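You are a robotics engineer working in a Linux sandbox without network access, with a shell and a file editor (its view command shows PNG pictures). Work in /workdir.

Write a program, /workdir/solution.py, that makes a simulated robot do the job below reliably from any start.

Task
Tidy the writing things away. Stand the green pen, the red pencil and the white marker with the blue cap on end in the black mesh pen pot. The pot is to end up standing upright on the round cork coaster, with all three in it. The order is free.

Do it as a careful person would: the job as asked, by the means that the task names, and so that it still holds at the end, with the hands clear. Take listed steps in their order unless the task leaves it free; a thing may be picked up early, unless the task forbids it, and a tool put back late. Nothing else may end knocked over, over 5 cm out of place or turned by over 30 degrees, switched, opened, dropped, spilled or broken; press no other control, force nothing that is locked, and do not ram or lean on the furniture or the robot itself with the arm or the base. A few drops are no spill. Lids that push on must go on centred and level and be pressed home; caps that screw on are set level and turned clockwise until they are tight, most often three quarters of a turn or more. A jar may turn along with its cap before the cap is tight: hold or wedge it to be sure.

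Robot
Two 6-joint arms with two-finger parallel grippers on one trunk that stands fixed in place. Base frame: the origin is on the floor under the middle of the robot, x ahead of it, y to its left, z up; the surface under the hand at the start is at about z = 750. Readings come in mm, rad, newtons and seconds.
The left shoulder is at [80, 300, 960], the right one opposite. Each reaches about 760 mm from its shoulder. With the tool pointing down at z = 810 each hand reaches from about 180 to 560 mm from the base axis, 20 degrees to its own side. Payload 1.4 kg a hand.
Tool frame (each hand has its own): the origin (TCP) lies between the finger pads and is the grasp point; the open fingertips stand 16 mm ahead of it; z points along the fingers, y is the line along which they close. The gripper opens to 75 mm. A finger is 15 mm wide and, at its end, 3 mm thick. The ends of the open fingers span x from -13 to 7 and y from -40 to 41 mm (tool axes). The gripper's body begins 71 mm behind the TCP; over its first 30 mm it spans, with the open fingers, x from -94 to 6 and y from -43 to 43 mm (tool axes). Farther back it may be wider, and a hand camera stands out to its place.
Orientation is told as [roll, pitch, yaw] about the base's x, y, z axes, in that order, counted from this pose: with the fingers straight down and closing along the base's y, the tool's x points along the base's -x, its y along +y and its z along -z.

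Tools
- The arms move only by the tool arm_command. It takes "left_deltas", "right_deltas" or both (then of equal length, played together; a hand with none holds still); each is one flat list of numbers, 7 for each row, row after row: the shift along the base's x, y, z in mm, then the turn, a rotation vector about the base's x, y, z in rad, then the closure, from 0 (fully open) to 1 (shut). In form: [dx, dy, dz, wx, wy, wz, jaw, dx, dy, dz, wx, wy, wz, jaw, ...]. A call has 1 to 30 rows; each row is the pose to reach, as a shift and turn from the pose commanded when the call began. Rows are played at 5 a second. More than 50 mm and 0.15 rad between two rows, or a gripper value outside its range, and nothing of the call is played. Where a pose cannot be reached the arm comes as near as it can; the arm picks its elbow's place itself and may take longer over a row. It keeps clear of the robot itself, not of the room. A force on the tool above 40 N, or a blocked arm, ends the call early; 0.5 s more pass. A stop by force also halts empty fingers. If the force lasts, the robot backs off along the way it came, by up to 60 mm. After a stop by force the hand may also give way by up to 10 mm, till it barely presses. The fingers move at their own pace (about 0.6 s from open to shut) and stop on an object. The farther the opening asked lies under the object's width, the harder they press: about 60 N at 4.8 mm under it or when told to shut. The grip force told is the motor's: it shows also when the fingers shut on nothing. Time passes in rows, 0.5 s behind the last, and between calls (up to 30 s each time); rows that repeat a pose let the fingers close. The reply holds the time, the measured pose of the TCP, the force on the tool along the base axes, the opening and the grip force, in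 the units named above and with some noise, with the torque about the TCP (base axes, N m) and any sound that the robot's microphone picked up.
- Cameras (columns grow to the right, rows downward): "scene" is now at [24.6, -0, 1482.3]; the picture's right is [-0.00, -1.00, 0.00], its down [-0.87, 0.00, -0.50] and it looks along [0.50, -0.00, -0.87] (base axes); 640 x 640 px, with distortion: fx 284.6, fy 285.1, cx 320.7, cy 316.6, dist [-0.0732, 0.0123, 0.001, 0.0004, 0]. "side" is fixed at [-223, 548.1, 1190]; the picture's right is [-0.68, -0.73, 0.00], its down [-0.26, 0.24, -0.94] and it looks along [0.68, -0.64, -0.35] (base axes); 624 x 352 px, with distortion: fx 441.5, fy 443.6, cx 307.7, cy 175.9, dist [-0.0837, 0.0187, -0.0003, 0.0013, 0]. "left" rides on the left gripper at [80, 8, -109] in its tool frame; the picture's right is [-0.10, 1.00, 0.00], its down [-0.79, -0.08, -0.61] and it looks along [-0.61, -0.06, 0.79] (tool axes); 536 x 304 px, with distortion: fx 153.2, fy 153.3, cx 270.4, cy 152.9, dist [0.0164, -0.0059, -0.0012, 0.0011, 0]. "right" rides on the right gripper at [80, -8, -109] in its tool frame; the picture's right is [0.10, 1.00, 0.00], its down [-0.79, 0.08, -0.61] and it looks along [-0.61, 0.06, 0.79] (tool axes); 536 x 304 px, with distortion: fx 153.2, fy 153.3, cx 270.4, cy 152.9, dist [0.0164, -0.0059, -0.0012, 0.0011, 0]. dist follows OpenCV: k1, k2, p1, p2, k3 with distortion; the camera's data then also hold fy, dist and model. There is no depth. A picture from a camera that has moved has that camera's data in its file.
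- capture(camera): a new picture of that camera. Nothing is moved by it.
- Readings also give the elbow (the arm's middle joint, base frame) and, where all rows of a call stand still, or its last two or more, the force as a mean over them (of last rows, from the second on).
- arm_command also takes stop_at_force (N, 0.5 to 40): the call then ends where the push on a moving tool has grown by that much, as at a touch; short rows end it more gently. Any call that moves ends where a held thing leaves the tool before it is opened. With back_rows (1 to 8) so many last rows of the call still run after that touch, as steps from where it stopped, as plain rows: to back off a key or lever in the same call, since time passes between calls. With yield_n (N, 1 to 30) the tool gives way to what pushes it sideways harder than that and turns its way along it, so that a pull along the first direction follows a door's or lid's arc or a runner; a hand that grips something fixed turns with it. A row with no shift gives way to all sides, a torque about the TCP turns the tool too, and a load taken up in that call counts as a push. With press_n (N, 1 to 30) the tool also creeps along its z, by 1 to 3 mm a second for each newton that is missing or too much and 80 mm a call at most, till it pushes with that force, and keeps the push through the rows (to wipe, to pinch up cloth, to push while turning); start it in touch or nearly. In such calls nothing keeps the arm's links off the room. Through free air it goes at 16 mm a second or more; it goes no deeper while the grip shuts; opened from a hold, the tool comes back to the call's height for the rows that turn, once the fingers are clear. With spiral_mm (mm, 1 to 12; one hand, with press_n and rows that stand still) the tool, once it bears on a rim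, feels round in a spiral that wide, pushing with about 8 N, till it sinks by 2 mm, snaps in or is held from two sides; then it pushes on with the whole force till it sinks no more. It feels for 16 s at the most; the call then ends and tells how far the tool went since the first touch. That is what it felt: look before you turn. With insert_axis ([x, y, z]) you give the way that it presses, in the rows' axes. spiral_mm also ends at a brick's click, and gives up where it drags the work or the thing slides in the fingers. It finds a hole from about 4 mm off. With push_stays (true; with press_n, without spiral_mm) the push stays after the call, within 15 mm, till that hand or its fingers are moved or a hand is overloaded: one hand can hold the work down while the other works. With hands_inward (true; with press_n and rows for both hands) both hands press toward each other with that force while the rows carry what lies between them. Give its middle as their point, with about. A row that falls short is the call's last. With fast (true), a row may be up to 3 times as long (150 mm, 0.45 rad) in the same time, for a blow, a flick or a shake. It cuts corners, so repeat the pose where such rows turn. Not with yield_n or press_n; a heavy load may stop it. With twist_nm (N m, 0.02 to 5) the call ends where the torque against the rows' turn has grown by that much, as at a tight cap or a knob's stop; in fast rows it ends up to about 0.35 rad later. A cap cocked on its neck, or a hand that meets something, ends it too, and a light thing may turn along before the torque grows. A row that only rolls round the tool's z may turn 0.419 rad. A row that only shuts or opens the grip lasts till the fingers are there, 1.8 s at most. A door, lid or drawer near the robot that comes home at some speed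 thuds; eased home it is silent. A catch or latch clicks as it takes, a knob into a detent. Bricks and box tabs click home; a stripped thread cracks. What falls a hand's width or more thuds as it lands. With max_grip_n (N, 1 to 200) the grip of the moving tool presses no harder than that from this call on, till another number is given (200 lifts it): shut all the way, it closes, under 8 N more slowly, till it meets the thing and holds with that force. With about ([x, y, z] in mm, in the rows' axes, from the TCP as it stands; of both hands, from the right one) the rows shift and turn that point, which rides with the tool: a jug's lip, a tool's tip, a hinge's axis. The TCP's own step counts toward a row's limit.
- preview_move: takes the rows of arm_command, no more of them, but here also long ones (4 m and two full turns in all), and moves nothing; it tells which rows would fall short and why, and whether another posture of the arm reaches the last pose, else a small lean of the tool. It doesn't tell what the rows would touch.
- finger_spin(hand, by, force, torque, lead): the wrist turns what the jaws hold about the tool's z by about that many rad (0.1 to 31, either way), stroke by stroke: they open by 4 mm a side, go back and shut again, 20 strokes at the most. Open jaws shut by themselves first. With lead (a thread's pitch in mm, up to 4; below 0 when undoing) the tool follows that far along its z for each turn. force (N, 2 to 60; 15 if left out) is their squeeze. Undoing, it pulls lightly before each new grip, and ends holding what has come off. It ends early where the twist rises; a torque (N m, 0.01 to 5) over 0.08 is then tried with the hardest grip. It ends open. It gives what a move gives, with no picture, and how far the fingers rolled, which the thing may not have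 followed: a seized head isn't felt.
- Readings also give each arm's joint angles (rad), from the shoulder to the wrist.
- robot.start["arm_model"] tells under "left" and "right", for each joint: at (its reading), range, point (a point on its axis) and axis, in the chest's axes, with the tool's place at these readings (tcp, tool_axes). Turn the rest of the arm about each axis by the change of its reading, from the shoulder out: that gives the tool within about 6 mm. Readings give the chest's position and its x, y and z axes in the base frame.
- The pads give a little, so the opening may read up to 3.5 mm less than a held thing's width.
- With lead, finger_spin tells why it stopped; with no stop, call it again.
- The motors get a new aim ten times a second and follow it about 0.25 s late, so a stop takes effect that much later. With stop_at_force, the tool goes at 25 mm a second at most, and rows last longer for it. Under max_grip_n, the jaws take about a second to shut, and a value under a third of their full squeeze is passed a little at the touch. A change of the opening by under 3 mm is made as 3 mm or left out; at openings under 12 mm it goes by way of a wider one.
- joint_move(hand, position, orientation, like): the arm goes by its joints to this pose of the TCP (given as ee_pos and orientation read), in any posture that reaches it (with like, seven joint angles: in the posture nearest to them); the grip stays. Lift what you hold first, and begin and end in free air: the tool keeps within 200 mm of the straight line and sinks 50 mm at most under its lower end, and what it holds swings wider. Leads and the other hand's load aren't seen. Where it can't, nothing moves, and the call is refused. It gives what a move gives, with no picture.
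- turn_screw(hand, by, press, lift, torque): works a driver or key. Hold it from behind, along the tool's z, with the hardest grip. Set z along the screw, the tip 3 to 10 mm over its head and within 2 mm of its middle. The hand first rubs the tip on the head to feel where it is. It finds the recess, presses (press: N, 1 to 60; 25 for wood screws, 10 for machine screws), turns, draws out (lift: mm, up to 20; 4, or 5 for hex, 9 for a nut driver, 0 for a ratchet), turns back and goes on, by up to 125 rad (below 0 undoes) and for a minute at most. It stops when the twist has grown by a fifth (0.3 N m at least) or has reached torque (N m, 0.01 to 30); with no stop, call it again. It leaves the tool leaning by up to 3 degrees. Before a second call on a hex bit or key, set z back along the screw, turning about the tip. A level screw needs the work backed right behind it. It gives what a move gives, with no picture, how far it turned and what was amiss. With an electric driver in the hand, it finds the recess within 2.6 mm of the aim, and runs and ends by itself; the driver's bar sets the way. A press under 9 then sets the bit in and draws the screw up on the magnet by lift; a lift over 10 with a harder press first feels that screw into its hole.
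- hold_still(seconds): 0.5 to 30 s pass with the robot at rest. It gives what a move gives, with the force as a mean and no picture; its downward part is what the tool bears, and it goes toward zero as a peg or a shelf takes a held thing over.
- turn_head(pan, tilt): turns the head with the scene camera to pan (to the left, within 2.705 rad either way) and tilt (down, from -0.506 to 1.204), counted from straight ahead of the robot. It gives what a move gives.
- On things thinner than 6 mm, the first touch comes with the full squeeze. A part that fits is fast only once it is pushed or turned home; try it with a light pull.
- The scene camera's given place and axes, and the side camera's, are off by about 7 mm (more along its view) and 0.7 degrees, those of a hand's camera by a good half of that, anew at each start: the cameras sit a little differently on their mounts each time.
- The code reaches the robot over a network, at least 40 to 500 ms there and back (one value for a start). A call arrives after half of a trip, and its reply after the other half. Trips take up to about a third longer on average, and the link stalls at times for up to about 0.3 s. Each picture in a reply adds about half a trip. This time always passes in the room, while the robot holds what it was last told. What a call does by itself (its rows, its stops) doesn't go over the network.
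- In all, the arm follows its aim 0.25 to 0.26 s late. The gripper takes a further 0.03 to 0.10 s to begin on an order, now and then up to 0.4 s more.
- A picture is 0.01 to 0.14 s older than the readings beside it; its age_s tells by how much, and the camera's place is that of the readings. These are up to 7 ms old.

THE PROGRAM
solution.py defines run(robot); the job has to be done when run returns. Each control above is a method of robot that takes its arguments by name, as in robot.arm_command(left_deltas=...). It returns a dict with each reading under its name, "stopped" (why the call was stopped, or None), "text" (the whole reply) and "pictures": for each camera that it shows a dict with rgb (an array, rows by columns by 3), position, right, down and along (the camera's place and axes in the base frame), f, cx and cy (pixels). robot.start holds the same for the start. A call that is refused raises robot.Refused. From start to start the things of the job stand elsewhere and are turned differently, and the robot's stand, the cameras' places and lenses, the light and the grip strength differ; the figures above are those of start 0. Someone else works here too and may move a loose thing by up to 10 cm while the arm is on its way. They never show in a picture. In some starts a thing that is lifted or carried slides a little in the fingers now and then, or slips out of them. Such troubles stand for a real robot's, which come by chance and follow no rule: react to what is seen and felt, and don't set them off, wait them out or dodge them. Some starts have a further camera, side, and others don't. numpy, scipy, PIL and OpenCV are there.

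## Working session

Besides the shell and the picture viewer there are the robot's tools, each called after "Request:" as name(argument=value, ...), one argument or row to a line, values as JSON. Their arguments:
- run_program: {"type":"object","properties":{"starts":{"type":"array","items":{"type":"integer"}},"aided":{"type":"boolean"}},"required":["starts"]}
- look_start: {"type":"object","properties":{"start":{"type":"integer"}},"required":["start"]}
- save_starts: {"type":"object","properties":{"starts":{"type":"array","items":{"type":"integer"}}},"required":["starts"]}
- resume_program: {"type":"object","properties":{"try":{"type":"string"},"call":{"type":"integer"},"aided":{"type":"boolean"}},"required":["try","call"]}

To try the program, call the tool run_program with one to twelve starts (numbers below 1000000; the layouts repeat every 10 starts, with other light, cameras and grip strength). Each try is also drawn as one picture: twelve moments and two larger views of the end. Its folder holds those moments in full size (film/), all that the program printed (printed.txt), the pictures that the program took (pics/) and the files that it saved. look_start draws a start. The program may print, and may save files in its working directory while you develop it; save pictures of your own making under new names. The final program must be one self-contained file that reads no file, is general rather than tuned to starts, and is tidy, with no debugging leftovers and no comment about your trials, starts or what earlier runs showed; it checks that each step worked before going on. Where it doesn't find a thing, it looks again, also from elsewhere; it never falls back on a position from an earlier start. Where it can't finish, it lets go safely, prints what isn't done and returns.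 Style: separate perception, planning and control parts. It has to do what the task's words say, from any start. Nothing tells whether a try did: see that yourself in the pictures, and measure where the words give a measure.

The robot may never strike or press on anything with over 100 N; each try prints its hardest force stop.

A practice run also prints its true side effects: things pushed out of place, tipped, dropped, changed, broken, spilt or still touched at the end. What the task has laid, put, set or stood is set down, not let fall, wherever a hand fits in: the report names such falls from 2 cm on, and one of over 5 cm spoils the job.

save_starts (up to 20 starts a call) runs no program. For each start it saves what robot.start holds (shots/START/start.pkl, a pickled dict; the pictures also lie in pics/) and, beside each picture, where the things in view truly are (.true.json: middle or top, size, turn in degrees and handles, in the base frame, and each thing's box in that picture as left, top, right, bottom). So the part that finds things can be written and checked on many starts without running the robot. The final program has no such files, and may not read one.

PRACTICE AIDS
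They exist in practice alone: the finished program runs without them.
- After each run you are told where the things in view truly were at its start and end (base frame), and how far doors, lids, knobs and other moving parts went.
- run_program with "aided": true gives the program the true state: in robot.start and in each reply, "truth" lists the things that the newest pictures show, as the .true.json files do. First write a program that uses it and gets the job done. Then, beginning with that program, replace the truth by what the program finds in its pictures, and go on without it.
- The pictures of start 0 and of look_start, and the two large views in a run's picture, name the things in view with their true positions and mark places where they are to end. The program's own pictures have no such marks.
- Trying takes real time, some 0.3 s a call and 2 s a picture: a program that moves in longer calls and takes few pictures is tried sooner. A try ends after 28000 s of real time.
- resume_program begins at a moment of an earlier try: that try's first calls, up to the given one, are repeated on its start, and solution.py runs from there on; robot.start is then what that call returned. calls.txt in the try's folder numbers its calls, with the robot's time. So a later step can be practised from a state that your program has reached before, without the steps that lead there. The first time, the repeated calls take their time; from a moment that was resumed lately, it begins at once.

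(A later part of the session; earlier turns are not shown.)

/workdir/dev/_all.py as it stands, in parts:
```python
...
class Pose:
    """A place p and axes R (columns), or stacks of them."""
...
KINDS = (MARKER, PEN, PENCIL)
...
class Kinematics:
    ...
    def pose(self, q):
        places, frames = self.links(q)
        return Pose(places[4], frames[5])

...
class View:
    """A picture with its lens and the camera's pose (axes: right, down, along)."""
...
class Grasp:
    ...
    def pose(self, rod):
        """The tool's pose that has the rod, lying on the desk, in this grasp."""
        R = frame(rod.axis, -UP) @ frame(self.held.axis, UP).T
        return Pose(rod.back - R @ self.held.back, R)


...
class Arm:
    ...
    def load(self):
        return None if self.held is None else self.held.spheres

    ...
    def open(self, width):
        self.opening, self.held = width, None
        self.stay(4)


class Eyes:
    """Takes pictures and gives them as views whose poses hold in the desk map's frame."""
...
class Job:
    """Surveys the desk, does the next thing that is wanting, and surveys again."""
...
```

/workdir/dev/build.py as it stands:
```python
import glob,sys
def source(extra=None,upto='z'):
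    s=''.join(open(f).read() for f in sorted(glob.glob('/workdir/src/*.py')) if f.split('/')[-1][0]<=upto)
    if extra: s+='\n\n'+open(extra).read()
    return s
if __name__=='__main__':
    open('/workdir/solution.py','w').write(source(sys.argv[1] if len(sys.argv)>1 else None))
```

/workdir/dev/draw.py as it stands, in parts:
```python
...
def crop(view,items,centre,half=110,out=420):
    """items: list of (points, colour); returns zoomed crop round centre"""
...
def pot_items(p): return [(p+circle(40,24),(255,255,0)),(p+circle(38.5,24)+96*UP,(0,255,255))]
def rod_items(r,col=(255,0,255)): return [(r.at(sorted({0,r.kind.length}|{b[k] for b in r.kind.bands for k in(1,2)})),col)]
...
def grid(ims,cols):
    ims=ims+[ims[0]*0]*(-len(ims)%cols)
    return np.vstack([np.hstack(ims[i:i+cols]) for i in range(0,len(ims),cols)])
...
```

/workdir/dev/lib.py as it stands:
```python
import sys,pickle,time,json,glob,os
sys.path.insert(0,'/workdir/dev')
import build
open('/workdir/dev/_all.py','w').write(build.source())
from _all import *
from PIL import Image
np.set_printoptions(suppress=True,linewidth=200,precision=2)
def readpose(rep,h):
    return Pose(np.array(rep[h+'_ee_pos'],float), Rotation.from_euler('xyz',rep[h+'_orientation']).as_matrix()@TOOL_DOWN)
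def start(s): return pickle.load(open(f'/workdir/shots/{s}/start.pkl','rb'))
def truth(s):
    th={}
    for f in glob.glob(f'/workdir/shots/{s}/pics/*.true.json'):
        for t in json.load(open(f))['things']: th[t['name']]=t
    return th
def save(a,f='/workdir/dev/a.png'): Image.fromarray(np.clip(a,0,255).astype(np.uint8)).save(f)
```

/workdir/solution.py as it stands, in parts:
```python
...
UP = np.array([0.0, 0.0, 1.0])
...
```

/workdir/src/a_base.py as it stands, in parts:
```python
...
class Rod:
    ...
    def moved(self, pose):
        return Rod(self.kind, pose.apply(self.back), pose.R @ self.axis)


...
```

```bash
cd /workdir; cat src/h_job.py
```

```text
# ======================================================================
# The job
# ======================================================================

class Job:
    """Surveys the desk, does the next thing that is wanting, and surveys again."""

    MOST_STEPS = 18
    ROD_GRIP_N, POT_GRIP_N = 30, 30
    CENTRED, ON_COASTER = 5.0, 9.0

    def __init__(self, robot):
        self.robot = robot
        self.arms = {hand: Arm(robot, hand) for hand in HANDS}
        self.eyes = Eyes(robot, self.arms)
        self.scene = Scene()
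        self.failed = []
        self.carries = 0

    # ---- moving about

    def other(self, arm):
        return next(other for other in self.arms.values() if other is not arm)

    def space(self, arm, without=(), keep_off=None):
        """The free space of an arm, with the other where it is and, if given, where it is to go."""
        other = self.other(arm).spheres
        other = other if keep_off is None else np.concatenate([other, keep_off])
        return Space(arm.kin, self.eyes.desk, self.scene.obstacles(without), other)

    def travel(self, arm, posture, width=None):
        """Takes a free route to the posture; empty fingers go to the given opening on the way."""
        width = arm.width if width is None else width
        path = self.space(arm).route(arm.posture, posture, max(width, arm.width), arm.load)
        if path is None:
            raise Setback(f"no free route for the {arm.hand} arm")
        if arm.held is None:
            arm.opening = width
        arm.follow(path, BRISK if arm.held is None else LADEN)

    def park(self, arm):
        pose = parking_pose(arm.hand)
        if arm.miss(pose) > 25:
            self.travel(arm, arm.kin.solve(pose)[0])
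        if arm.opening < OPEN:
            arm.open(OPEN)

    def watch(self, arm, targets, worker_postures=(), distance=250.0):
        """Brings a hand's camera to where it sees the targets and is clear of the other arm's postures."""
        worker = self.other(arm)
        covers = [worker.kin.spheres(q, 30) for q in worker_postures] or [worker.spheres]
        space = self.space(arm, keep_off=np.concatenate(covers))
        for posture in plan_lookout(space, arm.model.mount, arm.half_field, targets, covers[-1], arm.posture, distance)[:3]:
            if self.space(arm).route(arm.posture, posture, OPEN) is not None:
                self.travel(arm, posture, OPEN)
                return True
        return False

    # ---- looking

    def survey(self):
        """Reads the whole desk with the arms out of the way; looks from elsewhere for what is missing."""
        for arm in self.arms.values():
            self.park(arm)
        views = self.eyes.survey()
        self.scene = read_scene(views, self.eyes.desk, self.scene)
        for arm, targets in self.search_places():
            if not self.missing():
                break
            if self.watch(arm, targets):
                views += self.eyes.look(arm)[:-1]
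                self.scene = read_scene(views, self.eyes.desk, self.scene)
                self.park(arm)

    def search_places(self):
        desk = self.eyes.desk
        if self.scene.pot is not None:
            for arm in self.arms.values():
                yield arm, pot_outline(self.scene.pot)
        middle = desk_places(desk).mean(0)
        for sideways in (130, -130, 330, -330):
            place = middle + sideways * np.cross(UP, desk.inward)
            yield self.arms["left" if place[1] > 0 else "right"], places_around(place, 70, 70)

    def missing(self):
        scene = self.scene
        found = {"pot": scene.pot is not None, "coaster": scene.coaster is not None}
        found.update({kind.name: kind in scene.lying or kind in scene.potted for kind in KINDS})
        return [name for name in found if not found[name]]

    def wanting(self):
        """What is not done, in words."""
        wanting = [f"the {name} was not found" for name in self.missing()]
        wanting += [f"the {kind.name} is not in the pot" for kind in self.scene.lying]
        if self.scene.pot is not None and self.scene.coaster is not None:
            if self.scene.off_centre() > (self.CENTRED if self.carries < 3 else self.ON_COASTER):
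                wanting.append("the pot is not on the middle of the coaster")
        return wanting

    def follow_pot(self, views):
        """Finds the pot and what stands in it again; tells how far it is from where it was."""
        scene, before = self.scene, self.scene.pot
        pot = find_pot(views, places_around(before, 150, 4), scene.ground)
        if pot is None:
            raise Setback("the pot is not to be seen")
        scene.pot = pot
        for kind, rod in scene.potted.items():
            found = find_potted(views, kind, pot)
            scene.potted[kind] = found.rod if found else replace(rod, back=rod.back + pot - before)
        return norm(pot - before)

    def follow_rod(self, views, kind, tolerance):
        """Finds a lying rod again, which has to be about where it was."""
        before = self.scene.lying[kind]
        found = find_lying(views, kind, lambda points: within_reach(self.eyes.desk, points), before)
        if found is None:
            raise Setback(f"the {kind.name} is not to be seen")
        self.scene.lying[kind] = found.rod
        if norm(found.rod.ends - before.ends).max() > tolerance:
            raise Setback(f"the {kind.name} is not where it was")
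        return found.rod

    # ---- rods

    def pick(self, arm, grasp):
        kind = grasp.held.kind
        self.failed.append(grasp)
        above = hovering(arm.kin, grasp.pose(self.scene.lying[kind]))
        self.travel(arm, arm.kin.solve(above)[0], grasp.width)
        views = self.eyes.look(arm)
        rod = self.follow_rod(views, kind, 25)
        if pick_merit(self.space(arm, [kind]), grasp, rod) is None:
            raise Setback(f"the fingers do not fit round the {kind.name}")
        try:
            arm.slide(skimming(grasp.pose(rod), kind))
            view = self.eyes.hand(arm)
            if view:
                rod = self.follow_rod([view], kind, 12)
            arm.slide(grasp.pose(rod).shifted(4 * UP), tolerance=3.0)
            arm.touch_down()
            arm.grip(self.ROD_GRIP_N)
            arm.held = rod.moved(arm.pose.inverse())
            arm.held = replace(grasp.held, back=grasp.held.back + (arm.held.back - grasp.held.back) @ grasp.held.axis * grasp.held.axis)
            self.check_grip(arm)
        except Setback:
            arm.open(grasp.width)
            arm.slide(hovering(arm.kin, arm.pose))
            raise
        del self.scene.lying[kind]
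        arm.slide(hovering(arm.kin, arm.pose, 40))
        self.check_grip(arm)

    @staticmethod
    def grips_rod(arm):
        return arm.held is not None and -4.5 < arm.width - 2 * arm.held.kind.radius < 4

    def check_grip(self, arm):
        if not self.grips_rod(arm):
            raise Setback(f"the {arm.held.kind.name} is not in the fingers")

    def measure_held(self, arm, views):
        found = find_held(views, arm.pose, arm.held, self.scene.pot)
        if found is None:
            raise Setback(f"the {arm.held.kind.name} is not to be seen in the fingers")
        arm.held = found.rod.moved(arm.pose.inverse())

    def watch_insertion(self, arm, held, insertion, also=()):
        postures = [arm.kin.solve(pose)[0] for pose in (*also, insertion.away, insertion.seated, insertion.hover)]
        targets = np.concatenate([pot_outline(self.scene.pot), held.moved(insertion.hover).spheres[::2, :3]])
        self.watch(self.other(arm), targets, postures)

    def insert(self, arm, insertion):
        """Stands the held rod in the pot, with the other hand's camera looking on."""
        kind, onlooker = arm.held.kind, self.other(arm)
        for _ in range(6):
            self.travel(arm, arm.kin.solve(insertion.hover)[0])
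            self.check_grip(arm)
            views = self.eyes.look(onlooker)
            pot_moved = self.follow_pot(views) > 30
            self.measure_held(arm, views)
            if pot_moved:
                self.park(onlooker)
            insertion = plan_insertion(self.space(arm), self.scene, arm.held, insertion)
            if insertion is None:
                raise Setback(f"the {kind.name} cannot go into the pot as it is held")
            if pot_moved:
                self.watch_insertion(arm, arm.held, insertion)
            elif arm.miss(insertion.hover) < 22 and self.lower(arm, insertion):
                arm.open(release_width(kind))
                self.scene.potted[kind] = self.seated_rod
                arm.slide(arm.pose.shifted(insertion.away.p - insertion.seated.p))
                return
        raise Setback(f"the {kind.name} could not be brought over the pot")

    def lower(self, arm, insertion):
        """Lowers the rod until it stands on the pot's floor; if it does not, draws it out again."""
        up = unit(insertion.hover.p - insertion.seated.p)
        arm.slide(insertion.hover, tolerance=3.5)
        arm.slide(insertion.seated.shifted(9 * up))
        self.check_grip(arm)
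        views = self.eyes.look(self.other(arm))
        self.follow_pot(views)
        self.measure_held(arm, views)
        self.seated_rod = arm.held.moved(arm.pose)
        foot = min(self.seated_rod.ends - self.scene.pot, key=lambda end: end[2])
        if norm(foot[:2]) < POT_INSIDE + 3 and foot[2] < 30:
            arm.touch_down(-up)
            return True
        arm.slide(insertion.hover)
        return False

    def lay(self, arm, near):
        """Lays the held rod on a free part of the desk."""
        self.park(self.other(arm))
        held = arm.held
        pose = plan_laying(self.space(arm), held, near)
        if pose is None:
            raise Setback(f"no free place to lay the {held.kind.name}")
        self.travel(arm, arm.kin.solve(hovering(arm.kin, pose, 40))[0])
        self.eyes.hand(arm)
        arm.slide(pose.shifted(6 * UP))
        arm.touch_down()
        arm.open(release_width(held.kind))
        arm.slide(hovering(arm.kin, arm.pose))

    def pot_rod(self, grasp, insertion):
        arm = self.arms[grasp.hand]
        at_rod = grasp.pose(self.scene.lying[grasp.held.kind])
        self.watch_insertion(arm, grasp.held, insertion, (at_rod, hovering(arm.kin, at_rod)))
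        self.pick(arm, grasp)
        self.insert(arm, insertion)

    def shift_rod(self, grasp):
        arm = self.arms[grasp.hand]
        self.pick(arm, grasp)
        self.lay(arm, self.scene.pot)

    # ---- the pot

    def plan_carrying(self, goal, hands=HANDS, like=None):
        arms = [self.arms[hand] for hand in hands]
        plans = [plan_carry(arm.hand, self.space(arm), self.space(arm, ["pot"]), self.scene, goal, like) for arm in arms]
        return max(filter(None, plans), key=lambda plan: plan.merit, default=None)

    def take_pot(self, arm, carry):
        """Brings the fingers down on either side of the pot's wall and shuts them."""
        for _ in range(4):
            above = backed(carry.pose(self.scene.pot), RIM_APPROACH)
            self.travel(arm, arm.kin.solve(above)[0], RIM_WIDTH)
            if self.follow_pot(self.eyes.look(arm, self.other(arm))) > 30:
                raise Setback("the pot is not where it was")
            carry = self.plan_carrying(carry.goal, [arm.hand], carry)
            if carry is None:
                raise Setback("no free place on the pot's rim")
            if arm.miss(backed(carry.pose(self.scene.pot), RIM_APPROACH)) < 22:
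                break
        else:
            raise Setback("the hand could not be brought over the pot's rim")
        try:
            arm.slide(backed(carry.pose(self.scene.pot), 42))
            if self.follow_pot(self.eyes.look(arm, self.other(arm))) > 8:
                raise Setback("the pot is not where it was")
            arm.slide(backed(carry.pose(self.scene.pot), 40), tolerance=2.5)
            arm.slide(carry.pose(self.scene.pot), tolerance=3.0)
            arm.grip(self.POT_GRIP_N)
            if arm.width > 7:
                raise Setback("the fingers have more than the pot's wall between them")
        except Setback:
            self.leave_pot(arm)
            raise
        return carry

    def leave_pot(self, arm):
        arm.open(RIM_WIDTH - 6)
        arm.slide(backed(arm.pose, RIM_APPROACH))

    def carry_pot(self, carry, onto_coaster):
        """Carries the pot low over the desk and sets it down at the carry's goal."""
        arm, scene = self.arms[carry.hand], self.scene
        poses = [backed(carry.pose(place, share), back) for place, share in ((scene.pot, 0), (carry.goal, 1))
                 for back in (RIM_APPROACH, 0)]
        targets = np.concatenate([pot_outline(carry.goal), pot_outline(scene.pot)[::2]])
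        self.watch(self.other(arm), targets, [arm.kin.solve(pose)[0] for pose in poses], 290.0)
        carry = self.take_pot(arm, carry)
        self.carries += onto_coaster
        start, goal = scene.pot, carry.goal
        underside = arm.pose.inverse().apply(start)
        try:
            arm.slide(arm.pose.shifted(POT_LIFT * UP))
            for _ in range(8):
                views = self.eyes.look(arm, self.other(arm))
                found = find_carried_pot(views, arm.pose.apply(underside))
                if found is None or found[2] < scene.ground(found) + 2:
                    raise Setback("the pot does not hang in the fingers")
                pot, underside = found[:3], arm.pose.inverse().apply(found[:3])
                if onto_coaster:
                    seen = find_coaster(views, places_around(goal, 130 if norm(pot - goal) > 60 else 10, 3))
                    goal = scene.coaster = goal if seen is None else seen
                to_go = norm((goal - pot)[:2])
                if to_go < 2.5:
                    break
                level = DESK_Z + POT_LIFT + POT_RADIUS * norm(found[3:])
                aim = at_height(goal + unit(pot - goal) * (105 if to_go > 140 else 0), level)
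                share = float(np.clip(1 - norm((goal - aim)[:2]) / max(norm((goal - start)[:2]), 1), 0, 1))
                R = carry.pose(aim, share).R
                arm.slide(Pose(aim - R @ underside, R), tolerance=2.0 if to_go < 20 else None)
        finally:
            if arm.opening == 0:
                pot = arm.pose.apply(underside)
                self.set_down(arm, pot[2] - scene.ground(pot))
                self.move_pot_to(at_height(pot, scene.ground(pot)))

    def set_down(self, arm, height):
        arm.slide(arm.pose.shifted(-max(height - 5, 0) * UP))
        arm.touch_down()
        self.leave_pot(arm)

    def move_pot_to(self, place):
        scene = self.scene
        scene.potted = {kind: replace(rod, back=rod.back + place - scene.pot) for kind, rod in scene.potted.items()}
        scene.pot = place

    # ---- the whole

    def next_step(self):
        """Does the first thing that can be done; False if there is none."""
        scene = self.scene
        if scene.pot is None:
            return False
        spaces = {kind: {hand: self.space(arm, [kind]) for hand, arm in self.arms.items()} for kind in scene.lying}
        for kind, rod in scene.lying.items():
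            plan = plan_potting(spaces[kind], scene, rod, self.failed)
            if plan:
                self.pot_rod(*plan)
                return True
        for kind, rod in scene.lying.items():
            grasps = ranked_grasps(spaces[kind], rod, np.linspace(*kind.grips, 5), self.failed)
            if grasps:
                self.shift_rod(grasps[0][1])
                return True
        if scene.coaster is None or scene.off_centre() < self.CENTRED:
            return False
        carry = self.plan_carrying(scene.coaster)
        if carry:
            self.carry_pot(carry, True)
        return carry is not None

    def free_hands(self):
        """Lays down what a hand still holds, and gets the hands off the desk."""
        for arm in self.arms.values():
            if self.grips_rod(arm):
                self.lay(arm, self.scene.pot)
            elif arm.held is not None:
                arm.open(release_width(arm.held.kind))

    def tidy(self):
        self.robot.turn_head(pan=0.0, tilt=1.05)
        self.eyes.survey()
        for _ in range(self.MOST_STEPS):
            try:
                self.free_hands()
                self.survey()
                if not self.wanting() or not self.next_step():
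                    break
            except Setback as setback:
                print(f"Trying again: {setback}")
        return self.wanting()


def run(robot):
    wanting = Job(robot).tidy()
    print("Not done: " + "; ".join(wanting) if wanting else "Done: all three stand in the pot, and the pot on the coaster.")
```

```bash
cd /workdir; python3 dev/build.py dev/rec.py && python3 -c "import ast;ast.parse(open('solution.py').read())"; ls runs; cat dev/draw.py dev/mont.py
```

```text
002_start0
003_start0
004_start1
from lib import *
def crop(view,items,centre,half=110,out=420):
    """items: list of (points, colour); returns zoomed crop round centre"""
    c=view.project(centre);r=float(np.clip(half/view.pixel_size(centre),25,150));k=out/(2*r)
    M=np.array([[k,0,-(c[0]-r)*k],[0,k,-(c[1]-r)*k]])
    im=cv2.warpAffine(np.clip(view.rgb*1.15,0,255),M,(out,out),flags=cv2.INTER_CUBIC).clip(0,255).astype(np.uint8)
    for P,col in items:
        for p in view.project(np.reshape(P,(-1,3))):
            if p[0]>-1e3: cv2.circle(im,tuple(np.rint((M@[*p,1])*8).astype(int)),10,col,-1,cv2.LINE_AA,3)
    return im
def pot_items(p): return [(p+circle(40,24),(255,255,0)),(p+circle(38.5,24)+96*UP,(0,255,255))]
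def rod_items(r,col=(255,0,255)): return [(r.at(sorted({0,r.kind.length}|{b[k] for b in r.kind.bands for k in(1,2)})),col)]
def coaster_items(c): return [(c+circle(50,24),(0,0,255))]
def grid(ims,cols):
    ims=ims+[ims[0]*0]*(-len(ims)%cols)
    return np.vstack([np.hstack(ims[i:i+cols]) for i in range(0,len(ims),cols)])
def calviews(s,D=[]):
    if not D: D+=pickle.load(open('/workdir/dev/cal.pkl','rb'))
    st=start(s);out=[]
    for c in ('scene','left','right'):
        v=View(st['pictures'][c]);v.pose=Pose(*D[s]['poses'][c]);v.free_depth=D[s]['free'][c];out.append(v)
    return out
import sys
from PIL import Image
def mont(files,out,cols=2,scale=1.0,crop=None):
    ims=[f if isinstance(f,Image.Image) else Image.open(f).convert('RGB') for f in files]
    if crop: ims=[i.crop(crop) for i in ims]
    ims=[i.resize((int(i.width*scale),int(i.height*scale)),Image.LANCZOS) for i in ims]
    w=max(i.width for i in ims);h=max(i.height for i in ims)
    W=Image.new('RGB',(w*cols,h*((len(ims)+cols-1)//cols)))
    for k,i in enumerate(ims): W.paste(i,((k%cols)*w,(k//cols)*h))
    W.save(out)
if __name__=='__main__':
    mont(sys.argv[4:],sys.argv[1],int(sys.argv[2]),float(sys.argv[3]))
```

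Request:
run_program(
  starts=[5],
  aided=true,
)

```text
start 5: the program ran to its end; ended at 569 s after 269 calls; force stops 0; side effects: none; picture: runs/005_start5/film.png
truly, at the start (base frame, mm): pencil middle [314.0, -138.0, 754.0], turned -45.0 degrees; pen pot middle [401.0, 81.0, 799.0], turned -15.0 degrees; pen middle [304.0, 140.0, 755.0], turned -99.0 degrees; marker pen middle [494.0, 133.0, 759.0], turned -82.0 degrees; coaster middle [465.0, -193.0, 753.0], turned -156.0 degrees; microfibre cloth middle [383.0, -432.0, 751.0], its own corners [[285.0, -348.0, 751.0], [298.0, -525.0, 751.0], [475.0, -513.0, 751.0], [462.0, -337.0, 751.0]], 100% lying open; down arrow key middle [669.0, 298.0, 776.0], slid to -0.0 (shut 0.0, open 3.0); foam windscreen middle [660.0, 325.0, 1011.0], turned -88.0 degrees; back arrow key middle [669.0, 317.0, 776.0], slid to -0.0 (shut 0.0, open 3.0); forward arrow key middle [669.0, 279.0, 776.0], slid to -0.0 (shut 0.0, open 3.0); fn key middle [669.0, 346.0, 776.0], slid to -0.0 (shut 0.0, open 3.0); microphone middle [687.0, 329.0, 953.0], turned to -0.0 degrees (shut 0.0, open -45.0); menu key middle [669.0, 370.0, 776.0], slid to -0.0 (shut 0.0, open 3.0); second alt key middle [669.0, 394.0, 776.0], slid to -0.0 (shut 0.0, open 3.0); up arrow key middle [688.0, 298.0, 778.0], slid to -0.0 (shut 0.0, open 3.0); second shift key middle [688.0, 337.0, 778.0], slid to -0.0 (shut 0.0, open 3.0)
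truly, at the end (base frame, mm): pencil middle [481.0, -178.0, 834.0], turned 90.0 degrees; pen pot middle [464.0, -194.0, 805.0], turned 1.0 degrees; pen middle [457.0, -182.0, 820.0], turned 60.0 degrees; marker pen middle [471.0, -197.0, 822.0], turned 108.0 degrees; coaster middle [465.0, -193.0, 753.0], turned -156.0 degrees; microfibre cloth middle [383.0, -432.0, 751.0], its own corners [[285.0, -348.0, 751.0], [298.0, -525.0, 751.0], [475.0, -513.0, 751.0], [462.0, -337.0, 751.0]], 100% lying open; foam windscreen middle [660.0, 325.0, 1011.0], turned -88.0 degrees; microphone middle [687.0, 329.0, 953.0], turned to -0.0 degrees (shut 0.0, open -45.0); down arrow key middle [669.0, 298.0, 776.0], slid to -0.0 (shut 0.0, open 3.0); back arrow key middle [669.0, 317.0, 776.0], slid to -0.0 (shut 0.0, open 3.0); forward arrow key middle [669.0, 279.0, 776.0], slid to -0.0 (shut 0.0, open 3.0); fn key middle [669.0, 346.0, 776.0], slid to -0.0 (shut 0.0, open 3.0); menu key middle [669.0, 370.0, 776.0], slid to -0.0 (shut 0.0, open 3.0); second alt key middle [669.0, 394.0, 776.0], slid to -0.0 (shut 0.0, open 3.0); up arrow key middle [688.0, 298.0, 778.0], slid to -0.0 (shut 0.0, open 3.0); second shift key middle [688.0, 337.0, 778.0], slid to -0.0 (shut 0.0, open 3.0)
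truly, parts that move: down arrow key slides from 0 (shut) to 3 (open) mm: -0 at the start, -0 to -0 on the way, -0 at the end; back arrow key slides from 0 (shut) to 3 (open) mm: -0 at the start, -0 to -0 on the way, -0 at the end; forward arrow key slides from 0 (shut) to 3 (open) mm: -0 at the start, -0 to -0 on the way, -0 at the end; fn key slides from 0 (shut) to 3 (open) mm: -0 at the start, -0 to -0 on the way, -0 at the end; microphone turns from 0 (shut) to -45 (open) degrees: -0 at the start, -0 to -0 on the way, -0 at the end; menu key slides from 0 (shut) to 3 (open) mm: -0 at the start, -0 to -0 on the way, -0 at the end; second alt key slides from 0 (shut) to 3 (open) mm: -0 at the start, -0 to -0 on the way, -0 at the end; up arrow key slides from 0 (shut) to 3 (open) mm: -0 at the start, -0 to -0 on the way, -0 at the end
[10 t=7] pot_rod left marker
[38 t=65] pot_rod left pen
Trying again: the pen is not to be seen in the fingers
[58 t=109] lay left pen
[71 t=139] pot_rod left pen
Trying again: the left arm was stopped: stopped in row 6 (left hand): the held thing left the tool; the commanded pose is now the measured one
[88 t=178] pot_rod left pen
Trying again: the pen is not to be seen in the fingers
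[106 t=219] lay left pen
[119 t=250] pot_rod left pen
[146 t=309] pot_rod right pencil
Trying again: the pencil is not where it was
[163 t=349] pot_rod right pencil
Trying again: the pencil is not to be seen in the fingers
[184 t=394] lay right pencil
[199 t=432] pot_rod right pencil
[228 t=499] carry_pot right 
Done: all three stand in the pot, and the pot on the coaster.
calls 270 clock 568.1
```

View /workdir/runs/005_start5/film.png

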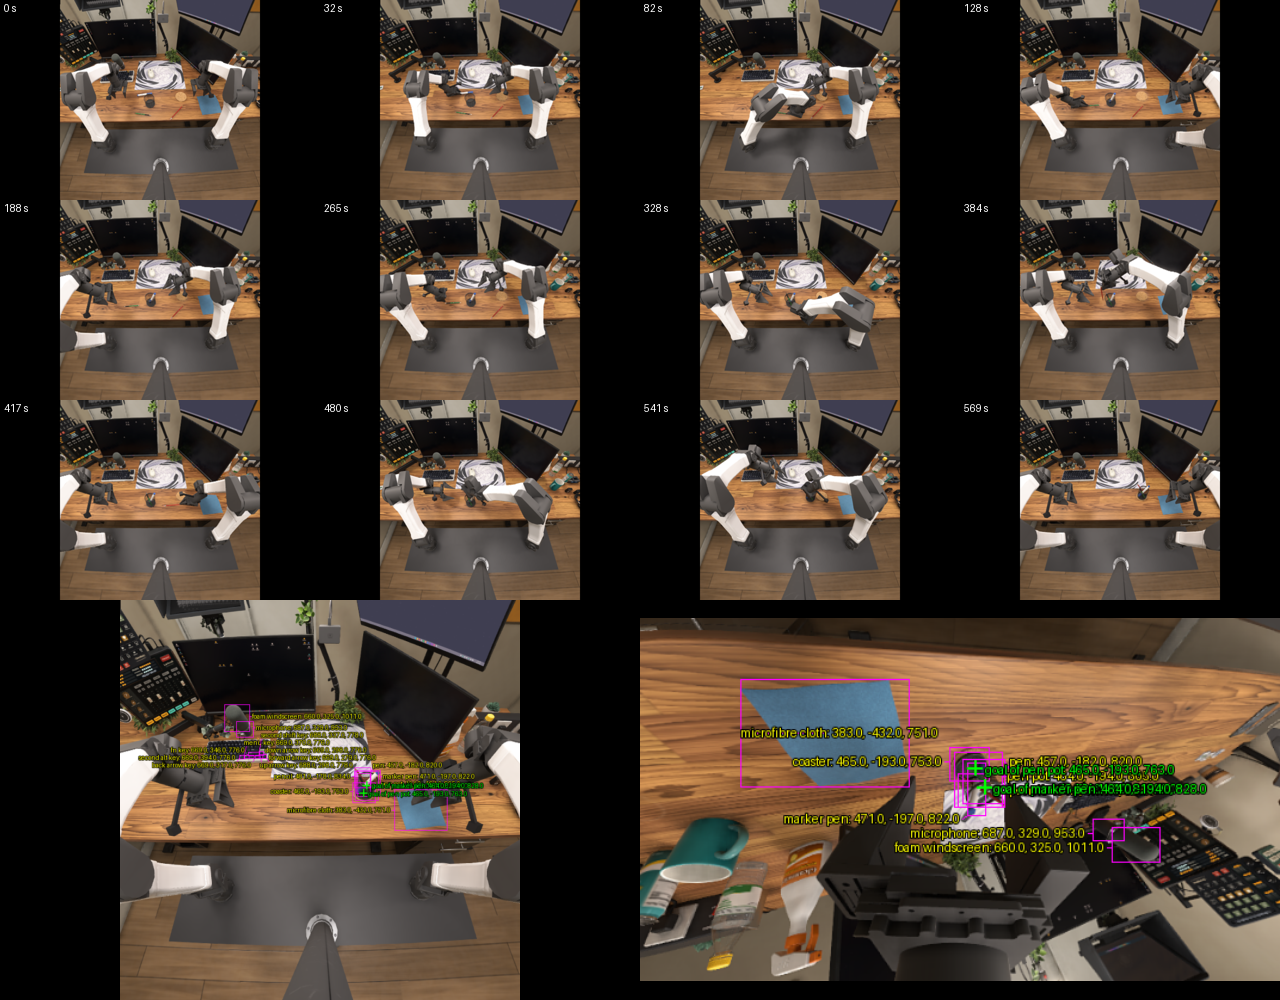

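```bash
cd /workdir; ls runs/005_start5; ls runs/005_start5/pics | head -8; ls runs/005_start5/pics | wc -l; du -sh runs/005_start5; cut -c1-200 runs/005_start5/calls.txt | head -62; python3 - <<'E'
import pickle
L=pickle.load(open('/workdir/runs/005_start5/log.pkl','rb'))
for i in (1,2,15):
    n,k,r=L[i]; print(n,list(r.keys()))
print(L[2][2].get('truth'))
E
```

```text
calls.txt
film
film.png
log.pkl
pics
printed.txt
solution.py
000_left.json
000_left.png
000_right.json
000_right.png
000_scene.json
000_scene.png
000_side.json
000_side.png
216
125M	runs/005_start5
1 1.1 s turn_head
2 1.2 s capture
3 1.5 s capture
4 2.4 s capture
5 5.2 s arm_command
6 7.4 s arm_command
7 7.5 s capture
8 7.7 s capture
9 8.3 s capture
10 16.2 s arm_command
11 21.6 s arm_command
12 21.7 s capture
13 22.1 s capture
14 24.2 s arm_command
15 24.4 s capture
16 26.2 s arm_command
17 27.2 s arm_command
18 29.2 s arm_command
19 32.2 s arm_command
20 34.0 s arm_command
21 38.8 s arm_command
22 43.4 s arm_command
23 43.5 s capture
24 44.0 s capture
25 45.8 s arm_command
26 49.2 s arm_command
27 49.3 s capture
28 49.8 s capture
29 52.3 s arm_command
30 54.3 s arm_command
31 56.5 s arm_command
32 60.4 s arm_command
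33 62.0 s arm_command
34 65.2 s arm_command
35 65.3 s capture
36 65.5 s capture
37 66.2 s capture
38 74.7 s arm_command
39 78.5 s arm_command
40 81.9 s arm_command
41 82.1 s capture
42 82.5 s capture
43 84.5 s arm_command
44 84.7 s capture
45 86.2 s arm_command
46 88.2 s arm_command
47 91.4 s arm_command
48 93.2 s arm_command
49 97.6 s arm_command
50 101.8 s arm_command
51 101.9 s capture
52 102.4 s capture
53 104.2 s arm_command
54 105.2 s arm_command
55 108.7 s arm_command
56 108.7 s capture
57 109.3 s capture
58 113.4 s arm_command
59 119.4 s arm_command
60 123.6 s arm_command
61 123.7 s capture
62 125.6 s arm_command
turn_head ['stopped', 'text', 'clock', 'left_ee_pos', 'left_orientation', 'left_ft_force', 'left_torque', 'left_gripper_width', 'left_finger_force', 'left_joint angles', 'left_elbow', 'right_ee_pos', 'right_orientation', 'right_ft_force', 'right_torque', 'right_gripper_width', 'right_finger_force', 'right_joint angles', 'right_elbow', 'chest position', 'chest axes', 'head pan, tilt', 'truth', 'pictures']
capture ['stopped', 'text', 'taken', 'truth', 'pictures']
capture ['stopped', 'text', 'taken', 'truth', 'pictures']
[{'name': 'pencil', 'centre': [314.0, -138.0, 754.0], 'size': [172.0, 8.0, 8.0], 'yaw': -45.0, 'tilt': 0, 'foot_top_z': [750.0, 758.0]}, {'name': 'pen pot', 'centre': [401.0, 81.0, 799.0], 'size': [80.0, 80.0, 98.0], 'yaw': -15.0, 'tilt': 0, 'foot_top_z': [750.0, 848.0]}, {'name': 'pen', 'centre': [304.0, 140.0, 755.0], 'size': [142.0, 12.0, 10.0], 'yaw': -99.0, 'tilt': 0, 'foot_top_z': [750.0, 760.0]}, {'name': 'marker pen', 'centre': [494.0, 133.0, 759.0], 'size': [135.0, 20.0, 18.0], 'yaw': -82.0, 'tilt': 0, 'foot_top_z': [750.0, 768.0]}, {'name': 'coaster', 'centre': [465.0, -193.0, 753.0], 'size': [100.0, 100.0, 6.0], 'yaw': -156.0, 'tilt':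 0, 'foot_top_z': [750.0, 756.0]}, {'name': 'microfibre cloth', 'centre': [383.0, -432.0, 751.0], 'corners': [[475.0, -513.0, 751.0], [462.0, -337.0, 751.0], [285.0, -348.0, 751.0], [298.0, -525.0, 751.0]], 'top_z': 752.0, 'own_corners': [[285.0, -348.0, 751.0], [298.0, -525.0, 751.0], [475.0, -513.0, 751.0], [462.0, -337.0, 751.0]], 'lies_open': 1.0}, {'name': 'down arrow key', 'centre': [669.0, 298.0, 776.0], 'handles': [[668.0, 298.0, 781.0]], 'moves': 'slides', 'axis': [0.08, 0.0, -1.0], 'now': -0.0, 'shut_open': [0.0, 3.0]}, {'name': 'foam windscreen', 'centre': [660.0, 325.0, 1011.0], 'size': [61.0, 58.0, 110.0], 'yaw': -88.0, 'tilt': 25, 'foot_top_z': [947.0, 1075.0]}, {'name': 'back arrow key', 'centre': [669.0, 317.0, 776.0], 'handles': [[668.0, 317.0, 781.0]], 'moves': 'slides', 'axis': [0.08, 0.0, -1.0], 'now': -0.0, 'shut_open': [0.0, 3.0]}, {'name': 'forward arrow key', 'centre': [669.0, 279.0, 776.0], 'handles': [[669.0, 279.0, 781.0]], 'moves': 'slides', 'axis': [0.08, 0.0, -1.0], 'now': -0.0, 'shut_open': [0.0, 3.0]}, {'name': 'fn key', 'centre': [669.0, 346.0, 776.0], 'handles': [[668.0, 346.0, 781.0]], 'moves': 'slides', 'axis': [0.08, 0.0, -1.0], 'now': -0.0, 'shut_open': [0.0, 3.0]}, {'name': 'microphone', 'centre': [687.0, 329.0, 953.0], 'handles': [[707.0, 333.0, 910.0]], 'moves': 'turns', 'axis': [-0.91, 0.0, -0.42], 'pivot': [690.0, 330.0, 946.0], 'now': -0.0, 'shut_open': [0.0, -45.0]}, {'name': 'menu key', 'centre': [669.0, 370.0, 776.0], 'handles': [[668.0, 370.0, 781.0]], 'moves': 'slides', 'axis': [0.08, 0.0, -1.0], 'now': -0.0, 'shut_open': [0.0, 3.0]}, {'name': 'second alt key', 'centre': [669.0, 394.0, 776.0], 'handles': [[668.0, 394.0, 781.0]], 'moves': 'slides', 'axis': [0.08, 0.0, -1.0], 'now': -0.0, 'shut_open': [0.0, 3.0]}, {'name': 'up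 arrow key', 'centre': [688.0, 298.0, 778.0], 'handles': [[687.0, 298.0, 782.0]], 'moves': 'slides', 'axis': [0.08, 0.0, -1.0], 'now': -0.0, 'shut_open': [0.0, 3.0]}, {'name': 'second shift key', 'centre': [688.0, 337.0, 778.0], 'handles': [[687.0, 337.0, 782.0]], 'moves': 'slides', 'axis': [0.08, 0.0, -1.0], 'now': -0.0, 'shut_open': [0.0, 3.0]}]
```

```bash
cd /workdir; cat > dev/rec.py <<'E'
import pickle, time, traceback, sys, copy
_run = run
EV = []
class Recorder:
    def __init__(s, robot):
        s.robot, s.start, s.Refused, s.log, s.clock = robot, robot.start, robot.Refused, [("start", {}, robot.start)], 0
    def __getattr__(s, name):
        def call(**k):
            try:
                r = getattr(s.robot, name)(**k)
            except s.Refused as e:
                s.log.append((name, k, str(e))); raise
            s.log.append((name, k, dict(r))); s.clock = r.get("clock", s.clock)
            return r
        return call
def plain(x):
    if isinstance(x, View):
        return ("View", x.call, x.camera, x.pose.p, x.pose.R, cv2.imencode(".png", x.free_depth.astype(np.uint16))[1])
    if isinstance(x, Kind): return ("Kind", x.name)
    if isinstance(x, Arm): return ("Arm", x.hand, plain(x.pose), x.width, plain(x.held))
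    if hasattr(x, "__dataclass_fields__"): return ("Data", type(x).__name__, {k: plain(getattr(x, k)) for k in x.__dataclass_fields__})
    if isinstance(x, (list, tuple)): return [plain(v) for v in x]
    if isinstance(x, dict): return ("Dict", [(plain(k), plain(v)) for k, v in x.items()])
    if isinstance(x, np.ndarray): return x if x.size < 4000 else x[::len(x) // 500]
    if isinstance(x, (int, float, str, bool, np.number, np.bool_)) or x is None: return x
    return None
def noted(f, n, say=False):
    def g(*a, **k):
        at, t0 = len(REC.log), time.process_time()
        if say:
            print(f"[{at} t={REC.clock:.0f}] {n}", *[getattr(x, "hand", "") + " " + getattr(getattr(getattr(x, "held", None), "kind", None), "name", "") for x in a[1:2]])
        e = dict(name=n, at=at, args=plain(a), kw=plain(k), scene=plain(JOB[0].scene) if JOB else None); EV.append(e)
        r = f(*a, **k)
        e.update(result=plain(r), end=len(REC.log), after=plain(a[:1]) if isinstance(a[0], Arm) else None, cpu=time.process_time() - t0)
        return r
    return g
JOB = []
for n in ["pot_rod", "shift_rod", "carry_pot", "lay"]:
    setattr(Job, n, noted(getattr(Job, n), n, True))
for c, ns in ((Arm, ["slide", "touch_down", "grip", "open", "follow"]), (Eyes, ["hand", "head"]), (DeskMap, ["locate"]), (Space, ["route"])):
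    for n in ns: setattr(c, n, noted(getattr(c, n), n))
for n in [n for n in list(globals()) if n.startswith(("find_", "plan_")) or n in ("read_scene", "head_correction")]:
    globals()[n] = noted(globals()[n], n)
_picture, _init = Eyes.picture, Job.__init__
def picture(self, camera):
    v = _picture(self, camera); v.call, v.camera = len(REC.log) - 1, camera
    return v
def init(self, robot):
    _init(self, robot); JOB[:] = [self]
Eyes.picture, Job.__init__ = picture, init
def run(robot):
    global REC
    REC = Recorder(robot)
    try:
        _run(REC)
    except Exception:
        traceback.print_exc(limit=-4, file=sys.stdout)
    finally:
        print("calls", len(REC.log), "clock", REC.clock, "cpu", round(time.process_time()))
        if not getattr(robot, "__dict__", {}).get("offline"):
            pickle.dump(REC.log, open("log.pkl", "wb"))
        models = {h: (a.model.postures, plain(a.model.fixes), a.model.mount_shifts) for h, a in JOB[0].arms.items()}
        pickle.dump((EV, models, JOB[0].eyes.head_step), open("events.pkl", "wb"))
E
cat > dev/replay.py <<'E'
"""replay.py run [upto]: runs the run's own solution on its log, with the present recorder"""
import sys,pickle,os,glob
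d=glob.glob(f'/workdir/runs/{int(sys.argv[1]):03d}_*')[0]
src=open(d+'/solution.py').read().split('import pickle, time, traceback')[0]+open('/workdir/dev/rec.py').read()
L=pickle.load(open(d+'/log.pkl','rb'))
class R:
    class Refused(Exception): pass
    def __init__(s): s.start=L[0][2]; s.i=0; s.offline=True
    def __getattr__(s,n):
        def call(**k):
            s.i+=1; name,kw,r=L[s.i]
            assert name==n,(s.i,name,n)
            if isinstance(r,str): raise s.Refused(r)
            return r
        return call
os.chdir(d)
import types
m=types.ModuleType('sol'); sys.modules['sol']=m
exec(compile(src,'sol','exec'),m.__dict__); m.run(R())
E
cat > dev/ev.py <<'E'
from draw import *
import _all
KN={k.name:k for k in KINDS}
TN={'marker':'marker pen','pen':'pen','pencil':'pencil'}
class Run:
    def __init__(s,n):
        s.d=glob.glob(f'/workdir/runs/{int(n):03d}_*')[0]
        s.log=pickle.load(open(s.d+'/log.pkl','rb'))
        s.ev,s.models,s.head_step=pickle.load(open(s.d+'/events.pkl','rb'))
    def un(s,x):
        if isinstance(x,tuple):
            if x[0]=='View':
                v=View(s.log[x[1]][2]['pictures'][x[2]]);v.pose=Pose(x[3],x[4]);v.call,v.camera=x[1],x[2]
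                v.free_depth=cv2.imdecode(x[5],cv2.IMREAD_UNCHANGED).astype(np.float32);return v
            if x[0]=='Kind': return KN[x[1]]
            if x[0]=='Arm': return dict(hand=x[1],pose=s.un(x[2]),width=x[3],held=s.un(x[4]))
            if x[0]=='Data':
                c=getattr(_all,x[1],None);f={k:s.un(v) for k,v in x[2].items()}
                try: return c(**f)
                except Exception: return f
            if x[0]=='Dict': return {s.un(k):s.un(v) for k,v in x[1]}
        if isinstance(x,list): return [s.un(v) for v in x]
        return x
    def events(s,*names,lo=0,hi=1e9):
        for e in s.ev:
            if (not names or e['name'] in names) and lo<=e['at']<=hi: yield {k:s.un(v) for k,v in e.items()}
    def truth(s,at,back=3):
        th={}
        for i in range(max(at-back,0),min(at,len(s.log))):
            r=s.log[i][2]
            if isinstance(r,dict):
                for t in r.get('truth') or []: th[t['name']]=t
        return th
E
time python3 dev/replay.py 5
```

```text
[10 t=7] pot_rod left marker
[38 t=65] pot_rod left pen
Trying again: the pen is not to be seen in the fingers
[58 t=109] lay left pen
[71 t=139] pot_rod left pen
Trying again: the left arm was stopped: stopped in row 6 (left hand): the held thing left the tool; the commanded pose is now the measured one
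[88 t=178] pot_rod left pen
Trying again: the pen is not to be seen in the fingers
[106 t=219] lay left pen
[119 t=250] pot_rod left pen
[146 t=309] pot_rod right pencil
Trying again: the pencil is not where it was
[163 t=349] pot_rod right pencil
Trying again: the pencil is not to be seen in the fingers
[184 t=394] lay right pencil
[199 t=432] pot_rod right pencil
[228 t=499] carry_pot right 
Done: all three stand in the pot, and the pot on the coaster.
calls 270 clock 568.1 cpu 128
real	2m1.561s
user	2m4.905s
sys	0m2.816s
```

```bash
cd /workdir/dev; cat > held.py <<'E'
from ev import *
r=Run(sys.argv[1]); ims=[]
lo=int(sys.argv[2]) if len(sys.argv)>2 else 0; hi=int(sys.argv[3]) if len(sys.argv)>3 else 1e9
for e in r.events('find_held',lo=lo,hi=hi):
    views,tool,held,pot=e['args'];res=e['result'];t=r.truth(e['at']).get(TN[held.kind.name])
    exp=held.moved(tool)
    print(e['at'],held.kind.name,[v.camera for v in views],'exp',exp.middle,'true',t and (t['centre'],t.get('tilt')),'found',res and (res.rod.middle,round(res.score),res.seen,res.in_view))
    if res is None or 'all' in sys.argv:
        row=[crop(v,rod_items(exp)+(rod_items(res.rod,(0,255,0)) if res else [])+pot_items(pot),exp.middle-20*UP,130,380) for v in views]
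        ims+=row+[row[0]*0]*(2-len(row))
if ims: save(grid(ims,4))
E
python3 held.py 5
```

```text
25 marker ['right', 'scene'] exp [420.34  65.67 939.21] true ([421.0, 64.0, 934.0], 76) found (array([416.77,  67.87, 931.89]), 66, array([41.25, 27.64]), array([43.43, 31.67]))
29 marker ['right', 'scene'] exp [404.53  86.6  828.05] true ([410.0, 81.0, 831.0], 79) found (array([405.44,  86.33, 824.27]), 49, array([28.43, 16.19]), array([31.54, 26.3 ]))
53 pen ['right', 'scene'] exp [401.39  92.55 948.57] true ([402.0, 86.0, 945.0], 85) found (array([400.6 ,  93.11, 943.54]), 30, array([46.64,  0.  ]), array([75.9,  0. ]))
58 pen ['right', 'scene'] exp [386.45  89.59 834.01] true ([390.0, 85.0, 837.0], 83) found None
102 pen ['right', 'scene'] exp [398.03  95.8  944.16] true ([400.0, 90.0, 939.0], 85) found (array([397.69,  96.14, 938.16]), 27, array([44.01,  0.  ]), array([75.31,  0.  ]))
106 pen ['right', 'scene'] exp [386.93  91.13 835.72] true ([390.0, 87.0, 837.0], 84) found None
132 pen ['right', 'scene'] exp [399.87 105.13 941.61] true ([404.0, 101.0, 945.0], 81) found (array([400.94, 108.08, 942.73]), 38, array([64.67,  0.  ]), array([74.85,  0.  ]))
136 pen ['right', 'scene'] exp [386.76  99.37 833.89] true ([391.0, 94.0, 837.0], 78) found (array([386.66,  99.93, 834.18]), 24, array([39.24,  0.  ]), array([66.14,  0.  ]))
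177 pencil ['left', 'scene'] exp [368.72 106.33 956.08] true ([365.0, 120.0, 954.0], 94) found (array([365.09, 123.27, 951.46]), 90, array([129.49,  26.63]), array([130.44,  53.37]))
180 pencil ['left', 'scene'] exp [363.7  100.14 960.24] true ([363.0, 97.0, 963.0], 79) found (array([362.78,  98.66, 959.04]), 86, array([101.23,  41.95]), array([118.28,  51.28]))
184 pencil ['left', 'scene'] exp [377.64  79.7  849.29] true ([376.0, 78.0, 852.0], 77) found None
213 pencil ['left', 'scene'] exp [427.29 115.99 964.28] true ([432.0, 113.0, 959.0], 83) found (array([431.32, 117.91, 969.34]), 65, array([91.24,  2.52]), array([100.83,   7.8 ]))
218 pencil ['left', 'scene'] exp [420.61  91.29 849.35] true ([419.0, 87.0, 839.0], 80) found (array([417.92,  90.07, 834.73]), 16, array([40.98,  0.  ]), array([81.45,  5.68]))
```

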